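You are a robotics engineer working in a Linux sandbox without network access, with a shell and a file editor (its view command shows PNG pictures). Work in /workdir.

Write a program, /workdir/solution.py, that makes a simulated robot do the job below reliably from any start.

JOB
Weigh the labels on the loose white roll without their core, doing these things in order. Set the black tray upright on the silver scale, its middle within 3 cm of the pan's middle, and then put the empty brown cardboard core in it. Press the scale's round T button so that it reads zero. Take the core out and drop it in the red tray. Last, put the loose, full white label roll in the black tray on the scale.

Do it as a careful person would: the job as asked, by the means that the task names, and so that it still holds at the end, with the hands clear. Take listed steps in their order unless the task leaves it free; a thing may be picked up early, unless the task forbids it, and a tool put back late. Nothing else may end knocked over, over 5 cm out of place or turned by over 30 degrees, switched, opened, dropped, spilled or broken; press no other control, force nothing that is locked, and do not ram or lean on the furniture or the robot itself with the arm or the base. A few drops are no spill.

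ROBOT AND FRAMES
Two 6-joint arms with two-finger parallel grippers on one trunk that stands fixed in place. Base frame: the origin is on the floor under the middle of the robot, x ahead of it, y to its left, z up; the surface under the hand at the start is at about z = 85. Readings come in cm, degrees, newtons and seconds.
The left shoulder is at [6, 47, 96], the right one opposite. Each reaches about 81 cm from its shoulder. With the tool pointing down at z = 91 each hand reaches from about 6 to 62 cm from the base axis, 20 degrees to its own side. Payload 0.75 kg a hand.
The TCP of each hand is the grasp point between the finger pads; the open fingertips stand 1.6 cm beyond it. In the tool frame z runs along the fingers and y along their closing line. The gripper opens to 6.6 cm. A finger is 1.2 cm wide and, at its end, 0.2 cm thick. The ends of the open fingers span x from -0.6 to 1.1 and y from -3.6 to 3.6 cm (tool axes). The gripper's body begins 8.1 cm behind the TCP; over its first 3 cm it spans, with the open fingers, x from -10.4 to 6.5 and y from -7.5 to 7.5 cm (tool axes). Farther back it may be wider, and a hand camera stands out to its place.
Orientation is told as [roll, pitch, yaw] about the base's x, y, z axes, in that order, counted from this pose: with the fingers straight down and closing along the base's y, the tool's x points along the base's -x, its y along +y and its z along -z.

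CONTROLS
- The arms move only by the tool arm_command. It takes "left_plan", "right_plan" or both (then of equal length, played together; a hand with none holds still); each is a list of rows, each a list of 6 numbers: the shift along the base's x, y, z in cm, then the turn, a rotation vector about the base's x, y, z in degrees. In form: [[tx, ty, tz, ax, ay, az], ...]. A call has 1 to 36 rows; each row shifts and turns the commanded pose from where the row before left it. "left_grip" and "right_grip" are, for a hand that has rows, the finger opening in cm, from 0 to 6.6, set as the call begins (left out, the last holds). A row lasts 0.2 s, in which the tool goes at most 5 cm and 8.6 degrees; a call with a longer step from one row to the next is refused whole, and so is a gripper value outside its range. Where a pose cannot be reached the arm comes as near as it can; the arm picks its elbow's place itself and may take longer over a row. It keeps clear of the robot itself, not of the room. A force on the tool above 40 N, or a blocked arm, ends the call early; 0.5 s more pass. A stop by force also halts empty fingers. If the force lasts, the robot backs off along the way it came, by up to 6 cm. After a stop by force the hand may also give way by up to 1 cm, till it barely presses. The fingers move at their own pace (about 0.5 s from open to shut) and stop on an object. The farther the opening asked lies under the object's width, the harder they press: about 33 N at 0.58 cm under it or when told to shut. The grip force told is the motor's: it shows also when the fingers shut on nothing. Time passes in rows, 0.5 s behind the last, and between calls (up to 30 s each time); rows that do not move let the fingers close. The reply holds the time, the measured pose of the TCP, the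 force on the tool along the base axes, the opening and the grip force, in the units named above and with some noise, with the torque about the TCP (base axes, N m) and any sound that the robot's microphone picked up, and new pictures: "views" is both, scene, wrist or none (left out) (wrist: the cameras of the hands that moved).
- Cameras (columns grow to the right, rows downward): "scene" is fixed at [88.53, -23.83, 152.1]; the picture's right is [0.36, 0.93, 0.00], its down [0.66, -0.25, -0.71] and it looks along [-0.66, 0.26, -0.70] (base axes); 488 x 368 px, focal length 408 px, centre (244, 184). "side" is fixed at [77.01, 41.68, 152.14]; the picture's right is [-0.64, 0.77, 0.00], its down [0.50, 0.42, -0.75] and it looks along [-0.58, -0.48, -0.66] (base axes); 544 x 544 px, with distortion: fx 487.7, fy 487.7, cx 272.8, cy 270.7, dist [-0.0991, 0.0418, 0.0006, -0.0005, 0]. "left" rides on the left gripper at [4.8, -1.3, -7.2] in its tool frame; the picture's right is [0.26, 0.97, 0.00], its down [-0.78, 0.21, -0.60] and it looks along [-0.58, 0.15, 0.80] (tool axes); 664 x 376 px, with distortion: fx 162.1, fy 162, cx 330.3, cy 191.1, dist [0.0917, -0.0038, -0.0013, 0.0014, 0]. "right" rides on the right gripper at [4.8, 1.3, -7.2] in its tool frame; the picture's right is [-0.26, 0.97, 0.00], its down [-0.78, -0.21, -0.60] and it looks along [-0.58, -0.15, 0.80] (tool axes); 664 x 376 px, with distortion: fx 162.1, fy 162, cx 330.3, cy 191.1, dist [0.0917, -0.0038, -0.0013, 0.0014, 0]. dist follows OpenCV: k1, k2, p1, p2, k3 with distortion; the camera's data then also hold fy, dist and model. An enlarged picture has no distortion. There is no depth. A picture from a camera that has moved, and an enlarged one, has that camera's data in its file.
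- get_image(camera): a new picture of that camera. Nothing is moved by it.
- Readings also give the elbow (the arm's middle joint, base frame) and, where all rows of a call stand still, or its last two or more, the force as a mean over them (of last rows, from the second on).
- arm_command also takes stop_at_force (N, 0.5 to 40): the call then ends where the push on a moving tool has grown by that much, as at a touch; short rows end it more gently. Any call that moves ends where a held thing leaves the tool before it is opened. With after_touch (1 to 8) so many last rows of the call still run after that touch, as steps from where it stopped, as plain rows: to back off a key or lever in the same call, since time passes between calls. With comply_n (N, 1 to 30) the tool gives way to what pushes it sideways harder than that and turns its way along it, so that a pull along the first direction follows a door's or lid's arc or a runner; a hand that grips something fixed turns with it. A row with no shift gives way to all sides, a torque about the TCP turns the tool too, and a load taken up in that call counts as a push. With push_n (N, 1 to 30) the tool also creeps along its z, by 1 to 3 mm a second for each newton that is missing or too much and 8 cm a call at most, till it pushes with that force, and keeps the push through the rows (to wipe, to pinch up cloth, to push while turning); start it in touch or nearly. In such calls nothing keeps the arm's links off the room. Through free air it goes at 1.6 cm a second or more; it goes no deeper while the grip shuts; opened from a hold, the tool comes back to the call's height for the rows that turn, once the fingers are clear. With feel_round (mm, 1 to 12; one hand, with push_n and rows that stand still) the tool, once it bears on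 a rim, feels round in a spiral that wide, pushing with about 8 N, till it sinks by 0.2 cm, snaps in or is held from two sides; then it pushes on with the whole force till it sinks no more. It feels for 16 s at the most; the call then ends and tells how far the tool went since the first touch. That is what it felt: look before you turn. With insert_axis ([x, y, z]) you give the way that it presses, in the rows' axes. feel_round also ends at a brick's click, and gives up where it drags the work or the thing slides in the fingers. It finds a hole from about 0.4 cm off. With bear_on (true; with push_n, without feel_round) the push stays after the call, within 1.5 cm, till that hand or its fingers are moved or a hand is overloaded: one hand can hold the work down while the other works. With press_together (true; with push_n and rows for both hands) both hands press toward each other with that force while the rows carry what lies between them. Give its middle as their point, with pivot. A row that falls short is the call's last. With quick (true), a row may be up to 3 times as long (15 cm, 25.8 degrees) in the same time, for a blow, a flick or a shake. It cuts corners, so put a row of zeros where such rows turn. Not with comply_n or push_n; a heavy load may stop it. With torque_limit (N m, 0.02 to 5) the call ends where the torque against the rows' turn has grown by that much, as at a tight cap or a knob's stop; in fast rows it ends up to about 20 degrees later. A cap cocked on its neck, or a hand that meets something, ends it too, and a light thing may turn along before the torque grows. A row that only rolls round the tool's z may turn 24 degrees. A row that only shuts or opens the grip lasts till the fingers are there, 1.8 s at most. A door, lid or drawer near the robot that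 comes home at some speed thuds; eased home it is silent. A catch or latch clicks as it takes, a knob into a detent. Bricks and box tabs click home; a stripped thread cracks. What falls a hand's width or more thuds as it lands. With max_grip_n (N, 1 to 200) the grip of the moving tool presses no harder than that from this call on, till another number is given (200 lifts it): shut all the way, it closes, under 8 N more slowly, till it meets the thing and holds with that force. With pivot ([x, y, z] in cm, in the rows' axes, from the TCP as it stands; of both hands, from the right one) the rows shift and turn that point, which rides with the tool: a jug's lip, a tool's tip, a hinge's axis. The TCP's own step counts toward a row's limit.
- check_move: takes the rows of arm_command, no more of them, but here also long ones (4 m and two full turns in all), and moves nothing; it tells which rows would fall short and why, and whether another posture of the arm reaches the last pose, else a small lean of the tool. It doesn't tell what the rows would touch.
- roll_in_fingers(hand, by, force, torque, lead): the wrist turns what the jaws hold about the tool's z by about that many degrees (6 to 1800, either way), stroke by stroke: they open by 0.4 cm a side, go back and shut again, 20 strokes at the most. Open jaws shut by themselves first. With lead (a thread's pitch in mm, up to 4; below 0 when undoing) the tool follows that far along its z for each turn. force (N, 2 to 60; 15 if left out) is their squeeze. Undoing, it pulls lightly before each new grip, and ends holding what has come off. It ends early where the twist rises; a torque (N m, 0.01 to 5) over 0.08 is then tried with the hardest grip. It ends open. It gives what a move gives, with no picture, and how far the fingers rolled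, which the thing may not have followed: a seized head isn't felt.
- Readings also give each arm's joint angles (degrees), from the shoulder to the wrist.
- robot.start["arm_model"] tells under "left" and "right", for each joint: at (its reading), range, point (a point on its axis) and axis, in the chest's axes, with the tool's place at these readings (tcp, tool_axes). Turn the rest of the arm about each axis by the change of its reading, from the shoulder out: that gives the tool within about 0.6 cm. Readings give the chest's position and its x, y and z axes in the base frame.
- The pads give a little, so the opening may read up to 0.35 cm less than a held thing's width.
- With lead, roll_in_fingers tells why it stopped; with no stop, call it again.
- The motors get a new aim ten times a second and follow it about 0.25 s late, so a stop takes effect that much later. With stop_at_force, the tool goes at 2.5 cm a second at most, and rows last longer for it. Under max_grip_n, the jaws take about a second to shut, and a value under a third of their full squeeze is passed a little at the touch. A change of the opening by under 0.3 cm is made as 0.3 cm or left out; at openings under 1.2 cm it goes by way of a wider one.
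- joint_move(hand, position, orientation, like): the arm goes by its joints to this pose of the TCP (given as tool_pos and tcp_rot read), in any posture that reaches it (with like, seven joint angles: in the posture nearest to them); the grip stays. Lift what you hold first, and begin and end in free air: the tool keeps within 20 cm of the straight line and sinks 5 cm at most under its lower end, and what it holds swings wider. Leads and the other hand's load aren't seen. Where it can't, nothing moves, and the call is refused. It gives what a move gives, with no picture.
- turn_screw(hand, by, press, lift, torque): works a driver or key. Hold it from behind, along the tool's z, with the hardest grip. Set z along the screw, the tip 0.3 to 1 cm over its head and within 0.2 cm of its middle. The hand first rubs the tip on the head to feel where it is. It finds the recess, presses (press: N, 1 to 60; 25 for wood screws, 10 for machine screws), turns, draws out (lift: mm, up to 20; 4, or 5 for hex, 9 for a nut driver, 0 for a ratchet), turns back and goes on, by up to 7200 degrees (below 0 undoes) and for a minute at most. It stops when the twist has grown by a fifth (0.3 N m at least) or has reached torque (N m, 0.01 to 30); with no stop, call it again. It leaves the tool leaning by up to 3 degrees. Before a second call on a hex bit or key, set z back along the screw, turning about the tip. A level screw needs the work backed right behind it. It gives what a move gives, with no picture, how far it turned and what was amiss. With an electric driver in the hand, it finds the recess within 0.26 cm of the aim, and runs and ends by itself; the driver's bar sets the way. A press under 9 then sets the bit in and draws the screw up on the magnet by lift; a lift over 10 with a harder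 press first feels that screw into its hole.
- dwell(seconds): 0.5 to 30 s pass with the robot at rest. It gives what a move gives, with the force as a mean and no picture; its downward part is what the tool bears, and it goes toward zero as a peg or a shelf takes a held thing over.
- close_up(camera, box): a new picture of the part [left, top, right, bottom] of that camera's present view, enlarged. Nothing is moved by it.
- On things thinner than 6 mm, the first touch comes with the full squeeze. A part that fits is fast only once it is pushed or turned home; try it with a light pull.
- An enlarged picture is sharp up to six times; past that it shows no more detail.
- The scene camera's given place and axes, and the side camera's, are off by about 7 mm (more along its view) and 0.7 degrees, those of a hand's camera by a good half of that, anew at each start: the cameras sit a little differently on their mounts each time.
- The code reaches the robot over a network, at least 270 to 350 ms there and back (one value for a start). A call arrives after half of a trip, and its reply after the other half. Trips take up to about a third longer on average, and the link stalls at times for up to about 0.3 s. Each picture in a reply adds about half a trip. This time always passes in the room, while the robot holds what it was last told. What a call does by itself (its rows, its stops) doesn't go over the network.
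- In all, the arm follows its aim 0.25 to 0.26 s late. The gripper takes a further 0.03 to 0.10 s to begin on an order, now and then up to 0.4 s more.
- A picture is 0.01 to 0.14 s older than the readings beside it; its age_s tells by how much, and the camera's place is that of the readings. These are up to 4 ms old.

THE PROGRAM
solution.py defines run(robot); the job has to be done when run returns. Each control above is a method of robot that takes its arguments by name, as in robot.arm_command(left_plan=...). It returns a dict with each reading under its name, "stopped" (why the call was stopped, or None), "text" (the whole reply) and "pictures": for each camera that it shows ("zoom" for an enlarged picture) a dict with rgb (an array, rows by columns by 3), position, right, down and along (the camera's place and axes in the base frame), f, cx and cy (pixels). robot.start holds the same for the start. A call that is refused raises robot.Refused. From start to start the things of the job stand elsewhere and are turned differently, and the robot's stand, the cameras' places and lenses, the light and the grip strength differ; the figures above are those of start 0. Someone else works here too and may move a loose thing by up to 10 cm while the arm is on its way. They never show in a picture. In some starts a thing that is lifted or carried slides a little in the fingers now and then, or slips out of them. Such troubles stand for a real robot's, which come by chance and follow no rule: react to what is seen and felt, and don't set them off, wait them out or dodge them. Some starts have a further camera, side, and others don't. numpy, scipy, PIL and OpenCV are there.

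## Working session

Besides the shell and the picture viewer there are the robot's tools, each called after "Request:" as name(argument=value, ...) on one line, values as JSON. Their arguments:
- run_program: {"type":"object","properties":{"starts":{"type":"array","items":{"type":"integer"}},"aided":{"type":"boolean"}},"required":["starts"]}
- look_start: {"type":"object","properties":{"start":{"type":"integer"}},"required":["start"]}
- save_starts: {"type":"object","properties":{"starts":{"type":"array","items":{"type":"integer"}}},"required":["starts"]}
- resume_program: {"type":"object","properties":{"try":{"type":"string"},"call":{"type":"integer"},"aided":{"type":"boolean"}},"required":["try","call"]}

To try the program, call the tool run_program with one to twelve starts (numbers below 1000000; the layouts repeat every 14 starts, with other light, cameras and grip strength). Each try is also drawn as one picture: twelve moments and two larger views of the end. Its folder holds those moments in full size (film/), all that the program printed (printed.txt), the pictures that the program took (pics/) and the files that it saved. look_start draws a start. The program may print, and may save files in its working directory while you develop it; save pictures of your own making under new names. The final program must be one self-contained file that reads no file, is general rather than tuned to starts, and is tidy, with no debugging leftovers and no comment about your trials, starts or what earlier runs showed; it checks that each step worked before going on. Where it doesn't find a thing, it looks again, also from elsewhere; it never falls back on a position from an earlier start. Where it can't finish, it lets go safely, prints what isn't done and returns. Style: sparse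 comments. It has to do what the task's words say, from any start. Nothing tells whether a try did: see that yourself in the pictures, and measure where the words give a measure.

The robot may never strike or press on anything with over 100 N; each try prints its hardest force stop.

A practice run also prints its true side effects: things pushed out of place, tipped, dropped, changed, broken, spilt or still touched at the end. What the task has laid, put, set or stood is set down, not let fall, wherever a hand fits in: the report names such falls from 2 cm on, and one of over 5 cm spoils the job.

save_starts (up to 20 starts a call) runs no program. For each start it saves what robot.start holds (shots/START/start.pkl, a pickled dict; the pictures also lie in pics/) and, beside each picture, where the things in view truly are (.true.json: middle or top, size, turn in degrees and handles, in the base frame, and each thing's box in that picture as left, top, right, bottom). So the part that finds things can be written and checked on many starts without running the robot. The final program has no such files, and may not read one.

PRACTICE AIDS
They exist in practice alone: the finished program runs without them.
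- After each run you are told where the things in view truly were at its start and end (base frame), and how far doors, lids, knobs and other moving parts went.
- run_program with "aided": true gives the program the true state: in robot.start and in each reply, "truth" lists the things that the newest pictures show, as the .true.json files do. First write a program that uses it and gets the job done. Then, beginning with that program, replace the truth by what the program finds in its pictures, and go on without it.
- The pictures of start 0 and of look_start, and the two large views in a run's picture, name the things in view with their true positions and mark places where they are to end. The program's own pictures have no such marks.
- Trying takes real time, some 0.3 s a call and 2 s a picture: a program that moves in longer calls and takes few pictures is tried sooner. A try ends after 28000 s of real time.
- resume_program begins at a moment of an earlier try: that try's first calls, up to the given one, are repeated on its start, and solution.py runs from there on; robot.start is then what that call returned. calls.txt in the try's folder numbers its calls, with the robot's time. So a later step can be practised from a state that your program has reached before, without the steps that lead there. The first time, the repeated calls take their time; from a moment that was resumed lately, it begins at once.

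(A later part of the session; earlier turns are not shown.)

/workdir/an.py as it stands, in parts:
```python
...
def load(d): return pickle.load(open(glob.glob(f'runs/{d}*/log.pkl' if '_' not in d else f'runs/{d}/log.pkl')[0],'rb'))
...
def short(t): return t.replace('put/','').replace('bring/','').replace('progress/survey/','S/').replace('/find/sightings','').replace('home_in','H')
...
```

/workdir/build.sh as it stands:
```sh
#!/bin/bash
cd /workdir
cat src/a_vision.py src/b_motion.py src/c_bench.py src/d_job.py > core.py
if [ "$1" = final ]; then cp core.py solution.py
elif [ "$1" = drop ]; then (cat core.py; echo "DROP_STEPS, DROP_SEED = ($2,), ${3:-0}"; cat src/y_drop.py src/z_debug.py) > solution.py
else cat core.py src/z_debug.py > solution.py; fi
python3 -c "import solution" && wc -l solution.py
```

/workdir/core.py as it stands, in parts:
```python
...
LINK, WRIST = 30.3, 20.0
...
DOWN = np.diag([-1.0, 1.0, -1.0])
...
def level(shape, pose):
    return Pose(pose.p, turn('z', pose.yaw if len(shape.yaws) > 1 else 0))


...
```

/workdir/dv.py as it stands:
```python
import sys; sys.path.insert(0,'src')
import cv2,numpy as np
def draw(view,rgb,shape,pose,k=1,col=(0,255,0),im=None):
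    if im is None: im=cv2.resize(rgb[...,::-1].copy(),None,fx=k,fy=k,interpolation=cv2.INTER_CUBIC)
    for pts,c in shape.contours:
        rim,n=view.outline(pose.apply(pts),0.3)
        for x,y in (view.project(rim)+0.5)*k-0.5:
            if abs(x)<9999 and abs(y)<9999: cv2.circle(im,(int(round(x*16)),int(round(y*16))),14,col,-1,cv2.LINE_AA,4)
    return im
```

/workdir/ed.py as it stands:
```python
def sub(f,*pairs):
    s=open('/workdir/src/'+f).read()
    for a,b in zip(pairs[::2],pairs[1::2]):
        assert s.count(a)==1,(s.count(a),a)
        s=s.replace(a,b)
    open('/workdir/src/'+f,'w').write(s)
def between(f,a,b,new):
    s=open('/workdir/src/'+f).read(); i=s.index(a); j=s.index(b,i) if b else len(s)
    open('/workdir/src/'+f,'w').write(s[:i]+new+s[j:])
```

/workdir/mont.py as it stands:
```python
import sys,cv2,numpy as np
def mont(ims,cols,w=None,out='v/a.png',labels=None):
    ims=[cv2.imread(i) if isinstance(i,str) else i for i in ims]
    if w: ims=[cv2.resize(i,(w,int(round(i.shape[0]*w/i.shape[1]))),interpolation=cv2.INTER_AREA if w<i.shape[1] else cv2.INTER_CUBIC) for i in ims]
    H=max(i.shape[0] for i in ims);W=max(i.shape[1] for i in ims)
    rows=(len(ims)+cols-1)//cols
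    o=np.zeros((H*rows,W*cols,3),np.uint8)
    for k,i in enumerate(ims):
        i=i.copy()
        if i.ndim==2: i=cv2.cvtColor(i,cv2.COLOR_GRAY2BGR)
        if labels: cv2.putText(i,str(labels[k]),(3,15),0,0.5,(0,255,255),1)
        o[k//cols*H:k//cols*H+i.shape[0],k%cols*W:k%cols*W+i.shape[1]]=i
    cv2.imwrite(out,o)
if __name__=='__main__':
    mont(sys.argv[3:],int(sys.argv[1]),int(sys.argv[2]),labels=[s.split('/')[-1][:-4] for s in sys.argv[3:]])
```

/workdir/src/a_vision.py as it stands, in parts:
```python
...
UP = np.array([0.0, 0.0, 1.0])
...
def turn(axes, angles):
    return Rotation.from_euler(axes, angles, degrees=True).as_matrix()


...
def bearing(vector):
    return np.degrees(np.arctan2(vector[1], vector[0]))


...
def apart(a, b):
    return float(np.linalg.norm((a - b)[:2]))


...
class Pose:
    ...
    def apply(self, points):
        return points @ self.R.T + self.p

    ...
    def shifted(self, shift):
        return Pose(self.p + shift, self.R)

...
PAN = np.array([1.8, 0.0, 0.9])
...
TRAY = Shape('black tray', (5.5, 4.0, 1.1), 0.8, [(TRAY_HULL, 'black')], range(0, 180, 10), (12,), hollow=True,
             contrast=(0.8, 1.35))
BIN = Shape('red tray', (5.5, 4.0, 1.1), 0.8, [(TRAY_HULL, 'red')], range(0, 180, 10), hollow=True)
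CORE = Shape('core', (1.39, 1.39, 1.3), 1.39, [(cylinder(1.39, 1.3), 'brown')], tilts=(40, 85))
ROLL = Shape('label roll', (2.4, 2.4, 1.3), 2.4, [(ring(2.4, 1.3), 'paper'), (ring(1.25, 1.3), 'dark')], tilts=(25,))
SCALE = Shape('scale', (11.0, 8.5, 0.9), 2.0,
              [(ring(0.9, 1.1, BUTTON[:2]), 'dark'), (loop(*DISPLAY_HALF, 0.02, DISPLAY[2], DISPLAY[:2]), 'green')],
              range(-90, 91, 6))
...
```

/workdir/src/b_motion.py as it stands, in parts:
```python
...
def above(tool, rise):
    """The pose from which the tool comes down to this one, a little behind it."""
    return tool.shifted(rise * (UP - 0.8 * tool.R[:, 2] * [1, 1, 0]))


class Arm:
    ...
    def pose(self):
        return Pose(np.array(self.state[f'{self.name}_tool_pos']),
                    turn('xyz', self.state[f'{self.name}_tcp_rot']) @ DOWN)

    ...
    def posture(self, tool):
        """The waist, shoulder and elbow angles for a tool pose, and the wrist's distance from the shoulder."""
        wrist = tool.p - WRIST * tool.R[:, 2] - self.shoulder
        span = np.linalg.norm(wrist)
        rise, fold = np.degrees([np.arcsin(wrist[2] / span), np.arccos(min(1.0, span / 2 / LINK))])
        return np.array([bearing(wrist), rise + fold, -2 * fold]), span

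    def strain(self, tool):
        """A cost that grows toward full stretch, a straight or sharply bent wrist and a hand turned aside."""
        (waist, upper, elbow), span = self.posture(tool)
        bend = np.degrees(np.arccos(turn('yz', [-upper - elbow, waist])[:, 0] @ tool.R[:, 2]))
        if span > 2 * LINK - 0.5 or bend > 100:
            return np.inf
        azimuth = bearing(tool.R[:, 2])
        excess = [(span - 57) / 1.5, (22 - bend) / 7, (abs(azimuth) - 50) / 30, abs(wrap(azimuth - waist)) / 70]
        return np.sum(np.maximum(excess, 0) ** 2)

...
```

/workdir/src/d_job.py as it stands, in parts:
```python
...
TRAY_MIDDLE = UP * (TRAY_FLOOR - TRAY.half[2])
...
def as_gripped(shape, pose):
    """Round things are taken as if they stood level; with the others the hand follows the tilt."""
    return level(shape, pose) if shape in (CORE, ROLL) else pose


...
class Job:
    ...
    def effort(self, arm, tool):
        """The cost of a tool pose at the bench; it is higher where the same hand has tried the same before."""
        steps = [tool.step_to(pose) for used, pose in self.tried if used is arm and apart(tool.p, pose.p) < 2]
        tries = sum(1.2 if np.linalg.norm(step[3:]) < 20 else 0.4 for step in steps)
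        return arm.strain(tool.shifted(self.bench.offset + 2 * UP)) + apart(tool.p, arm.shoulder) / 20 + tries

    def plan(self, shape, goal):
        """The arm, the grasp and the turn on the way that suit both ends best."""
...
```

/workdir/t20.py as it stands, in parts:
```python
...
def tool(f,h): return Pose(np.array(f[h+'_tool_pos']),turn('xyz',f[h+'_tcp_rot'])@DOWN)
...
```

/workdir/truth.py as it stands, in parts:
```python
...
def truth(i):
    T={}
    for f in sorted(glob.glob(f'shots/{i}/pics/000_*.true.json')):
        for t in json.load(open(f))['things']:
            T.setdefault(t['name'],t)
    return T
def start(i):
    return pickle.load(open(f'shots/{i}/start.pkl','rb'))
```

View /workdir/runs/017_start34/film.png

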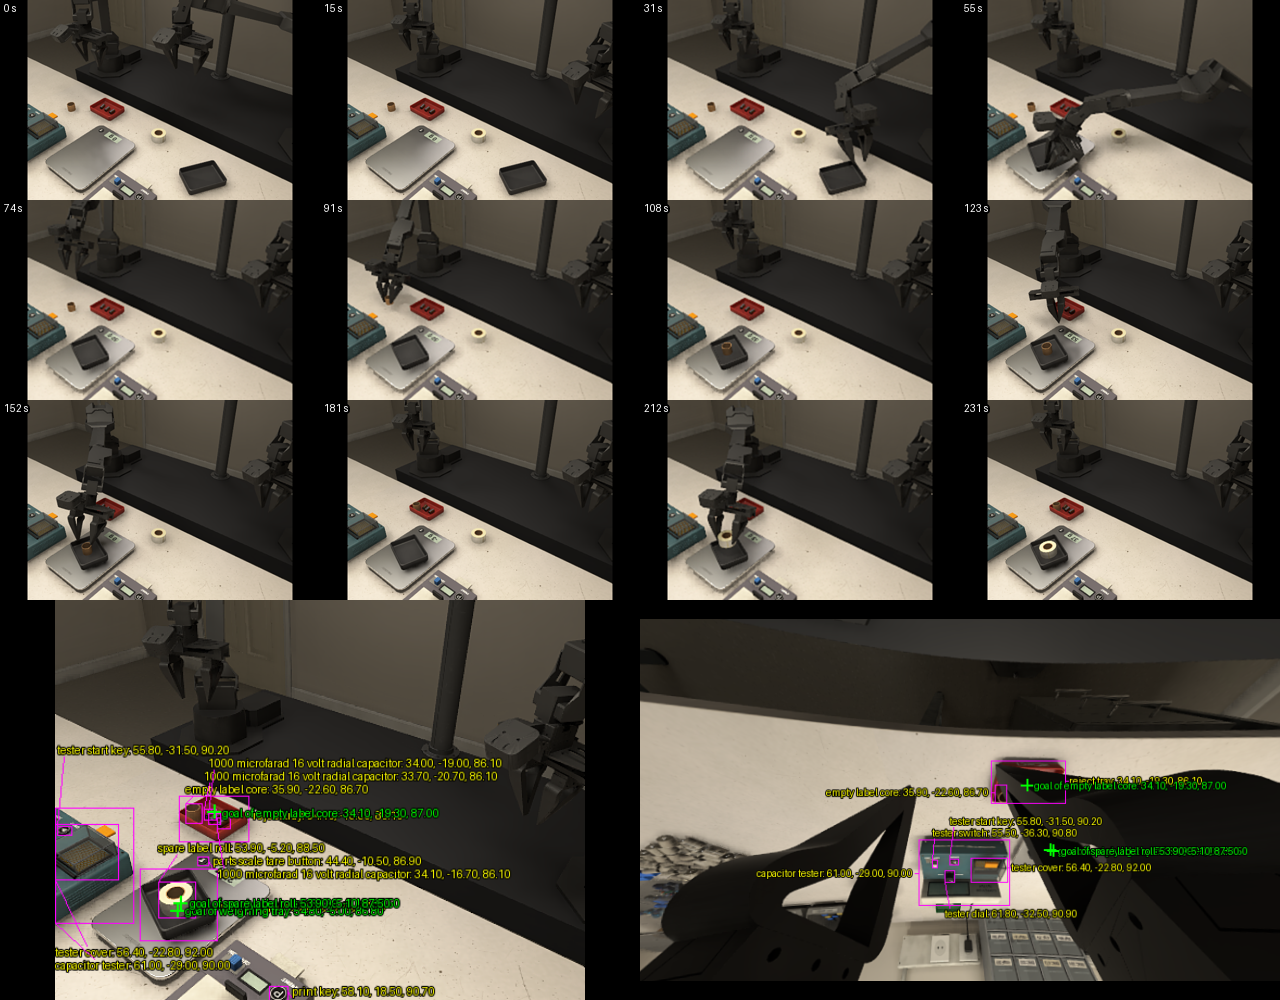

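```bash
cd /workdir && cat > t22.py <<'E'
from an import *
rows=[]
for d in sorted(glob.glob('runs/01[4-9]_*/log.pkl')):
    L=pickle.load(open(d,'rb')); S=L[0]
    for f in L:
        if f['kind']!='arm_command': continue
        h='left' if 'left_plan' in f['args'] else 'right'
        sh=np.add(S['arm_model'][h]['point'][1],S['chest position'])
        R=turn('xyz',f[h+'_tcp_rot'])@DOWN
        sp=np.linalg.norm(np.array(f[h+'_tool_pos'])-WRIST*R[:,2]-sh)
        rows.append((sp,np.linalg.norm(f[h+'_force']),int(d.split('start')[1].split('/')[0]),f[h+'_joint angles'][3]))
R=np.array(rows)
for a in np.arange(50,61,1):
    m=(R[:,0]>=a)&(R[:,0]<a+1)
    if m.any(): print(a,m.sum(),np.percentile(R[m,1],[50,90,100]),np.unique(R[m,2]).astype(int)[:14] if a>55 else '',np.median(R[m,3]))
E
python3 t22.py
```

```text
50 56 [ 9.4  21.   24.35]  78.75
51 85 [18.03 21.18 23.59]  74.2
52 74 [18.28 22.24 24.53]  71.8
53 59 [17.39 25.11 27.2 ]  66.9
54 119 [18.84 25.71 28.7 ]  62.1
55 319 [14.09 27.04 33.36]  58.3
56 398 [21.51 29.67 35.59] [13 16 17 18 19 20 21 22 23 24 25 26 27 28] 53.849999999999994
57 221 [26.41 32.47 36.57] [13 16 17 18 19 20 21 22 23 24 25 26 27 28] 48.0
58 72 [24.83 33.8  40.31] [13 19 20 24 26 27 28 30 34 35 37 38 39 45] 42.650000000000006
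59 13 [32.99 36.14 36.95] [24 26 27 28 38] 36.0
```

```bash
cd /workdir && cat >> t22.py <<'E'
g=R[:,1]*np.sin(np.radians(R[:,3]/2))
for s in np.unique(R[:,2]):
    m=(R[:,2]==s)&(R[:,0]>53)
    if m.any(): print(int(s),m.sum(),'gain',np.percentile(g[m],[50,90,100]),'maxspan %.1f'%R[m,0].max(),'maxF %.0f'%R[m,1].max(),end=' | ' if s%2 else '\n')
E
python3 t22.py | tail -n +11
```

```text
13 53 gain [ 9.83 12.27 14.39] maxspan 58.4 maxF 32 | 16 147 gain [10.47 14.03 15.87] maxspan 58.0 maxF 36
17 41 gain [10.47 13.11 14.77] maxspan 57.6 maxF 35 | 18 72 gain [ 8.65 12.34 13.17] maxspan 57.7 maxF 30
19 36 gain [ 7.25 11.32 13.34] maxspan 58.5 maxF 29 | 20 37 gain [ 8.23 14.19 14.93] maxspan 58.3 maxF 38
21 43 gain [ 7.96 12.7  13.95] maxspan 57.5 maxF 31 | 22 64 gain [11.05 14.4  16.2 ] maxspan 57.8 maxF 37
23 45 gain [ 8.7  13.32 15.14] maxspan 57.4 maxF 30 | 24 44 gain [ 7.69 12.43 13.23] maxspan 59.1 maxF 38
25 33 gain [ 7.15 12.97 13.94] maxspan 57.6 maxF 33 | 26 49 gain [10.07 12.52 13.91] maxspan 59.2 maxF 40
27 58 gain [ 9.16 12.36 15.16] maxspan 59.3 maxF 34 | 28 43 gain [10.14 12.2  13.45] maxspan 59.5 maxF 36
29 30 gain [ 7.81 12.94 13.46] maxspan 57.6 maxF 29 | 30 35 gain [ 9.63 13.36 14.39] maxspan 58.3 maxF 35
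31 40 gain [ 9.15 13.51 15.19] maxspan 57.3 maxF 35 | 32 40 gain [ 7.46 11.   13.22] maxspan 57.1 maxF 28
33 46 gain [ 9.12 13.09 13.77] maxspan 57.6 maxF 32 | 34 34 gain [ 9.67 13.29 14.41] maxspan 58.6 maxF 34
35 29 gain [ 9.45 12.41 12.85] maxspan 58.3 maxF 28 | 36 32 gain [ 8.34 14.12 15.4 ] maxspan 57.8 maxF 36
37 41 gain [ 7.49 13.02 14.48] maxspan 58.1 maxF 29 | 38 42 gain [ 9.17 12.96 14.09] maxspan 59.3 maxF 40
39 37 gain [ 8.66 12.5  13.97] maxspan 58.2 maxF 31 | 45 30 gain [11.02 13.27 14.94] maxspan 58.1 maxF 34 | 
```

```bash
cd /workdir && cat > t23.py <<'E'
from an import *
for d in sorted(glob.glob(f'runs/{sys.argv[1]}_*/log.pkl')):
    L=pickle.load(open(d,'rb')); S=L[0]; B={}
    for f in L:
        if f['kind']!='arm_command': continue
        h='left' if 'left_plan' in f['args'] else 'right'
        sh=np.add(S['arm_model'][h]['point'][1],S['chest position'])
        R=turn('xyz',f[h+'_tcp_rot'])@DOWN
        sp=np.linalg.norm(np.array(f[h+'_tool_pos'])-WRIST*R[:,2]-sh)
        k=(h[0],int(f['clock']//45))
        if sp>57.8 and sp>B.get(k,(0,))[0]: B[k]=(sp,f"{h[0]} t{f['clock']:.0f} {short(f['tag'])[:14]} z{f[h+'_tool_pos'][2]:.0f} az{bearing(R[:,2]):.0f} ln{Pose(0,R).tilt:.0f} sp{sp:.1f} F{np.linalg.norm(f[h+'_force']):.0f}")
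    if B: print(d[9:-8],' | '.join(v[1] for v in B.values()))
E
python3 t23.py '01[5-7]'
```

```text
start13 r t132 tare/H/view/pi z101 az47 ln15 sp58.4 F32
start24 r t113 settle/_move/m z92 az40 ln35 sp59.1 F36
start28 l t45 carry/_move/mo z91 az-58 ln28 sp59.0 F28 | l t59 settle/_move/m z93 az-58 ln29 sp59.5 F10 | r t125 view/picture z93 az30 ln34 sp58.0 F27 | l t203 discard/_move/ z90 az-50 ln42 sp57.8 F26 | l t243 view/picture z93 az-50 ln35 sp58.3 F27
start39 r t204 discard/carry/ z94 az15 ln28 sp58.2 F12
start45 l t44 carry/_move/mo z91 az-60 ln20 sp58.0 F29 | l t57 settle/_move/m z92 az-61 ln21 sp58.1 F10
start26 r t89 carry/settle/_ z93 az49 ln42 sp59.2 F13 | r t98 view/picture z93 az49 ln42 sp59.2 F3 | l t120 tare/H/view/pi z101 az-46 ln15 sp58.5 F24 | l t137 withdraw/park/ z98 az-44 ln14 sp59.1 F8 | l t212 carry/_move/mo z93 az1 ln35 sp58.7 F31
start27 l t43 carry/_move/mo z91 az-50 ln20 sp58.4 F30 | l t45 settle/_move/m z92 az-50 ln21 sp58.8 F12 | r t89 carry/_move/mo z93 az41 ln48 sp58.0 F33 | r t92 view/picture z93 az40 ln48 sp58.5 F31 | l t177 discard/releas z90 az-50 ln28 sp59.3 F12 | l t180 withdraw/park/ z101 az-51 ln28 sp58.7 F8
start30 l t43 carry/_move/mo z91 az-60 ln20 sp58.1 F34 | l t65 withdraw/park/ z100 az-59 ln20 sp58.3 F11 | r t166 discard/carry/ z94 az59 ln29 sp58.2 F11
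start34 l t50 carry/settle/_ z92 az-26 ln42 sp58.6 F7
start35 l t54 withdraw/park/ z100 az-54 ln19 sp58.3 F8
start36 l t192 discard/releas z89 az-50 ln35 sp57.8 F11
start37 r t118 view/picture z93 az50 ln28 sp58.1 F16
start38 r t103 carry/settle/_ z93 az40 ln35 sp59.3 F37
```

```bash
cd /workdir && cat > t24.py <<'E'
from an import *
o=[]
for d in sorted(glob.glob(f'runs/{sys.argv[1]}_*/log.pkl')):
    L=pickle.load(open(d,'rb'))
    for f in L:
        if f['kind']=='arm_command' and 'push_n' in f['args']:
            h='left' if 'left_plan' in f['args'] else 'right'
            R=turn('xyz',f[h+'_tcp_rot'])@DOWN
            o.append(f"{d[14:-8]}:{h[0]}{Pose(0,R).tilt:.0f}/{f['args']['push_n']}")
print(*o)
E
python3 t24.py '01[0-7]'
```

```text
2:r15/5 3:r16/5 5:r15/5 6:r15/5 7:r16/5 8:r16/5 10:r16/5 11:r16/5 14:r15/5 13:r16/5 10:r16/5 11:r15/5 13:r16/5 14:r16/5 16:r17/5 17:r14/5 18:r17/5 19:r20/5 20:r19/5 21:r14/5 22:r18/5 23:r15/5 13:r17/5 16:r19/5 18:r17/5 22:r22/5 24:l15/5 25:r19/5 16:r19/5 28:r20/5 39:r20/5 45:r20/5 26:l15/5 27:r18/5 29:r19/5 30:r18/5 31:r17/5 32:r20/5 33:r20/5 34:r19/5 35:r18/5 36:r22/5 37:r18/5 38:r18/5
```

```bash
cd /workdir && python3 - <<'E'
from ed import *
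sub('b_motion.py',"(span - 57) / 1.5","(span - 55.5) / 1.5")
sub('d_job.py',"""        return arm.strain(tool.shifted(self.bench.offset + 2 * UP)) + apart(tool.p, arm.shoulder) / 20 + tries
""","""        strain = max(arm.strain(pose.shifted(self.bench.offset)) for pose in (tool.shifted(2 * UP), above(tool, 13)))
        return strain + apart(tool.p, arm.shoulder) / 20 + tries
""")
E
./build.sh; cat truth.py; cat > t25.py <<'E'
"""offline plans on the 14 layouts from the truth"""
from an import *
from truth import *
import time
N={TRAY:'weighing tray',BIN:'reject tray',CORE:'empty label core',ROLL:'spare label roll',SCALE:'parts scale'}
class Rb: pass
for i in range(14):
    r=Rb(); r.start=start(i); T=truth(i); J=Job(r); B=J.bench.things
    for sh,n in N.items(): B[sh]=level(sh,Pose(np.array(T[n]['centre'],float),turn('z',T[n]['turn']+(90 if sh is SCALE else 0)))) 
    o=[]; t=time.time()
    for sh,c,pl in ((TRAY,SCALE,PAN),(CORE,TRAY,TRAY_MIDDLE),(CORE,BIN,UP*.75),(ROLL,TRAY,TRAY_MIDDLE)):
        g=B[c].apply(pl+UP*sh.half[2]); a,gr,tw=J.plan(sh,g); t0=as_gripped(sh,B[sh])@gr
        B[sh]=Pose(g,turn('z',tw)@B[sh].R); t1=Pose(t0.p*0,turn('z',tw)@t0.R); t1.p=g+turn('z',tw)@(t0.p-(as_gripped(sh,Pose(t0.p-t0.R@gr.R.T@gr.p)).p))
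        o.append(f"{a.name[0]} az{bearing(t0.R[:,2]):4.0f} ln{t0.tilt:3.0f} tw{tw:4.0f} sp{a.posture(t0.shifted(2*UP))[1]:3.0f}/{a.posture(t1.shifted(3*UP))[1]:4.1f}")
    print(i,' | '.join(o),'%.0fs'%(time.time()-t))
E
python3 t25.py
```

```text
1057 solution.py
import json,glob,pickle
def truth(i):
    T={}
    for f in sorted(glob.glob(f'shots/{i}/pics/000_*.true.json')):
        for t in json.load(open(f))['things']:
            T.setdefault(t['name'],t)
    return T
def start(i):
    return pickle.load(open(f'shots/{i}/start.pkl','rb'))Traceback (most recent call last):
  File "/workdir/t25.py", line 9, in <module>
    for sh,n in N.items(): B[sh]=level(sh,Pose(np.array(T[n]['centre'],float),turn('z',T[n]['turn']+(90 if sh is SCALE else 0))))
                                                                                       ~~~~^^^^^^^^
KeyError: 'turn'
```

```bash
cd /workdir && python3 -c "
from truth import *
print(truth(0)['weighing tray'])"
```

```text
{'name': 'weighing tray', 'centre': [38.4, 23.0, 86.1], 'size': [11.0, 8.0, 2.2], 'yaw': -135.0, 'tilt': 0, 'foot_top_z': [85.0, 87.2], 'box': [349, 162, 400, 219]}
```

```bash
cd /workdir && sed -i "s/T\[n\]\['turn'\]/T[n]['yaw']/" t25.py && python3 t25.py
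```

```text
0 l az -45 ln 35 tw  25 sp 32/56.4 | r az  45 ln 42 tw   5 sp 30/55.5 | l az -30 ln 42 tw -20 sp 56/55.3 | l az -45 ln 42 tw  15 sp 40/55.9 1s
1 l az -25 ln 28 tw  -5 sp 28/55.5 | r az  45 ln 35 tw  15 sp 36/54.6 | l az -45 ln 35 tw  -5 sp 54/55.9 | l az -60 ln 35 tw  20 sp 39/54.4 1s
2 l az -45 ln 28 tw -15 sp 30/55.7 | r az  30 ln 35 tw   0 sp 37/54.9 | l az -45 ln 35 tw  -5 sp 54/55.9 | l az -45 ln 35 tw  -5 sp 41/54.3 1s
3 l az -54 ln 28 tw  -6 sp 27/55.7 | r az  15 ln 35 tw  15 sp 33/54.8 | l az -45 ln 35 tw  -5 sp 54/55.9 | l az -45 ln 35 tw  -5 sp 38/54.3 1s
4 l az  21 ln 28 tw -41 sp 32/55.2 | l az -60 ln 35 tw  20 sp 47/54.4 | l az -45 ln 35 tw  -5 sp 54/55.9 | l az -45 ln 35 tw   5 sp 36/54.4 1s
5 l az -46 ln 28 tw   6 sp 33/56.1 | r az  45 ln 28 tw   5 sp 26/56.7 | l az -45 ln 35 tw  -5 sp 54/55.9 | l az -60 ln 35 tw  20 sp 38/54.3 1s
6 l az  56 ln 48 tw -76 sp 38/56.3 | r az  30 ln 28 tw  10 sp 32/56.8 | r az  30 ln 28 tw  10 sp 57/33.4 | r az  45 ln 35 tw -25 sp 50/55.3 0s
7 l az -79 ln 28 tw  19 sp 26/55.7 | r az  45 ln 35 tw -15 sp 31/54.9 | l az -45 ln 35 tw  -5 sp 54/55.9 | l az -45 ln 35 tw  -5 sp 29/54.3 0s
8 l az -53 ln 28 tw  -7 sp 28/55.7 | r az  15 ln 35 tw  15 sp 29/54.8 | l az -45 ln 35 tw  -5 sp 54/55.9 | l az -45 ln 35 tw  -5 sp 31/54.3 1s
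9 l az   0 ln 28 tw -30 sp 34/55.5 | r az  45 ln 28 tw   5 sp 29/56.7 | l az -45 ln 35 tw  -5 sp 54/55.9 | l az -30 ln 35 tw  -0 sp 26/54.8 1s
10 l az -45 ln 21 tw  -5 sp 31/55.3 | l az -60 ln 35 tw  10 sp 56/50.9 | l az -45 ln 21 tw  -5 sp 55/55.9 | l az -45 ln 21 tw   5 sp 43/55.8 1s
11 l az -16 ln 28 tw -14 sp 28/55.5 | r az  60 ln 28 tw -10 sp 27/56.7 | l az -45 ln 35 tw  -5 sp 54/55.9 | l az -45 ln 35 tw   5 sp 33/54.3 1s
12 l az -44 ln 28 tw  14 sp 36/56.2 | r az  15 ln 48 tw  35 sp 33/57.1 | l az -30 ln 35 tw -20 sp 54/53.0 | l az -60 ln 35 tw -10 sp 24/56.1 1s
13 l az -47 ln 28 tw  -3 sp 30/56.1 | r az  60 ln 48 tw -20 sp 36/57.2 | l az -45 ln 35 tw  -5 sp 54/53.0 | l az -30 ln 35 tw -20 sp 34/54.5 1s
```

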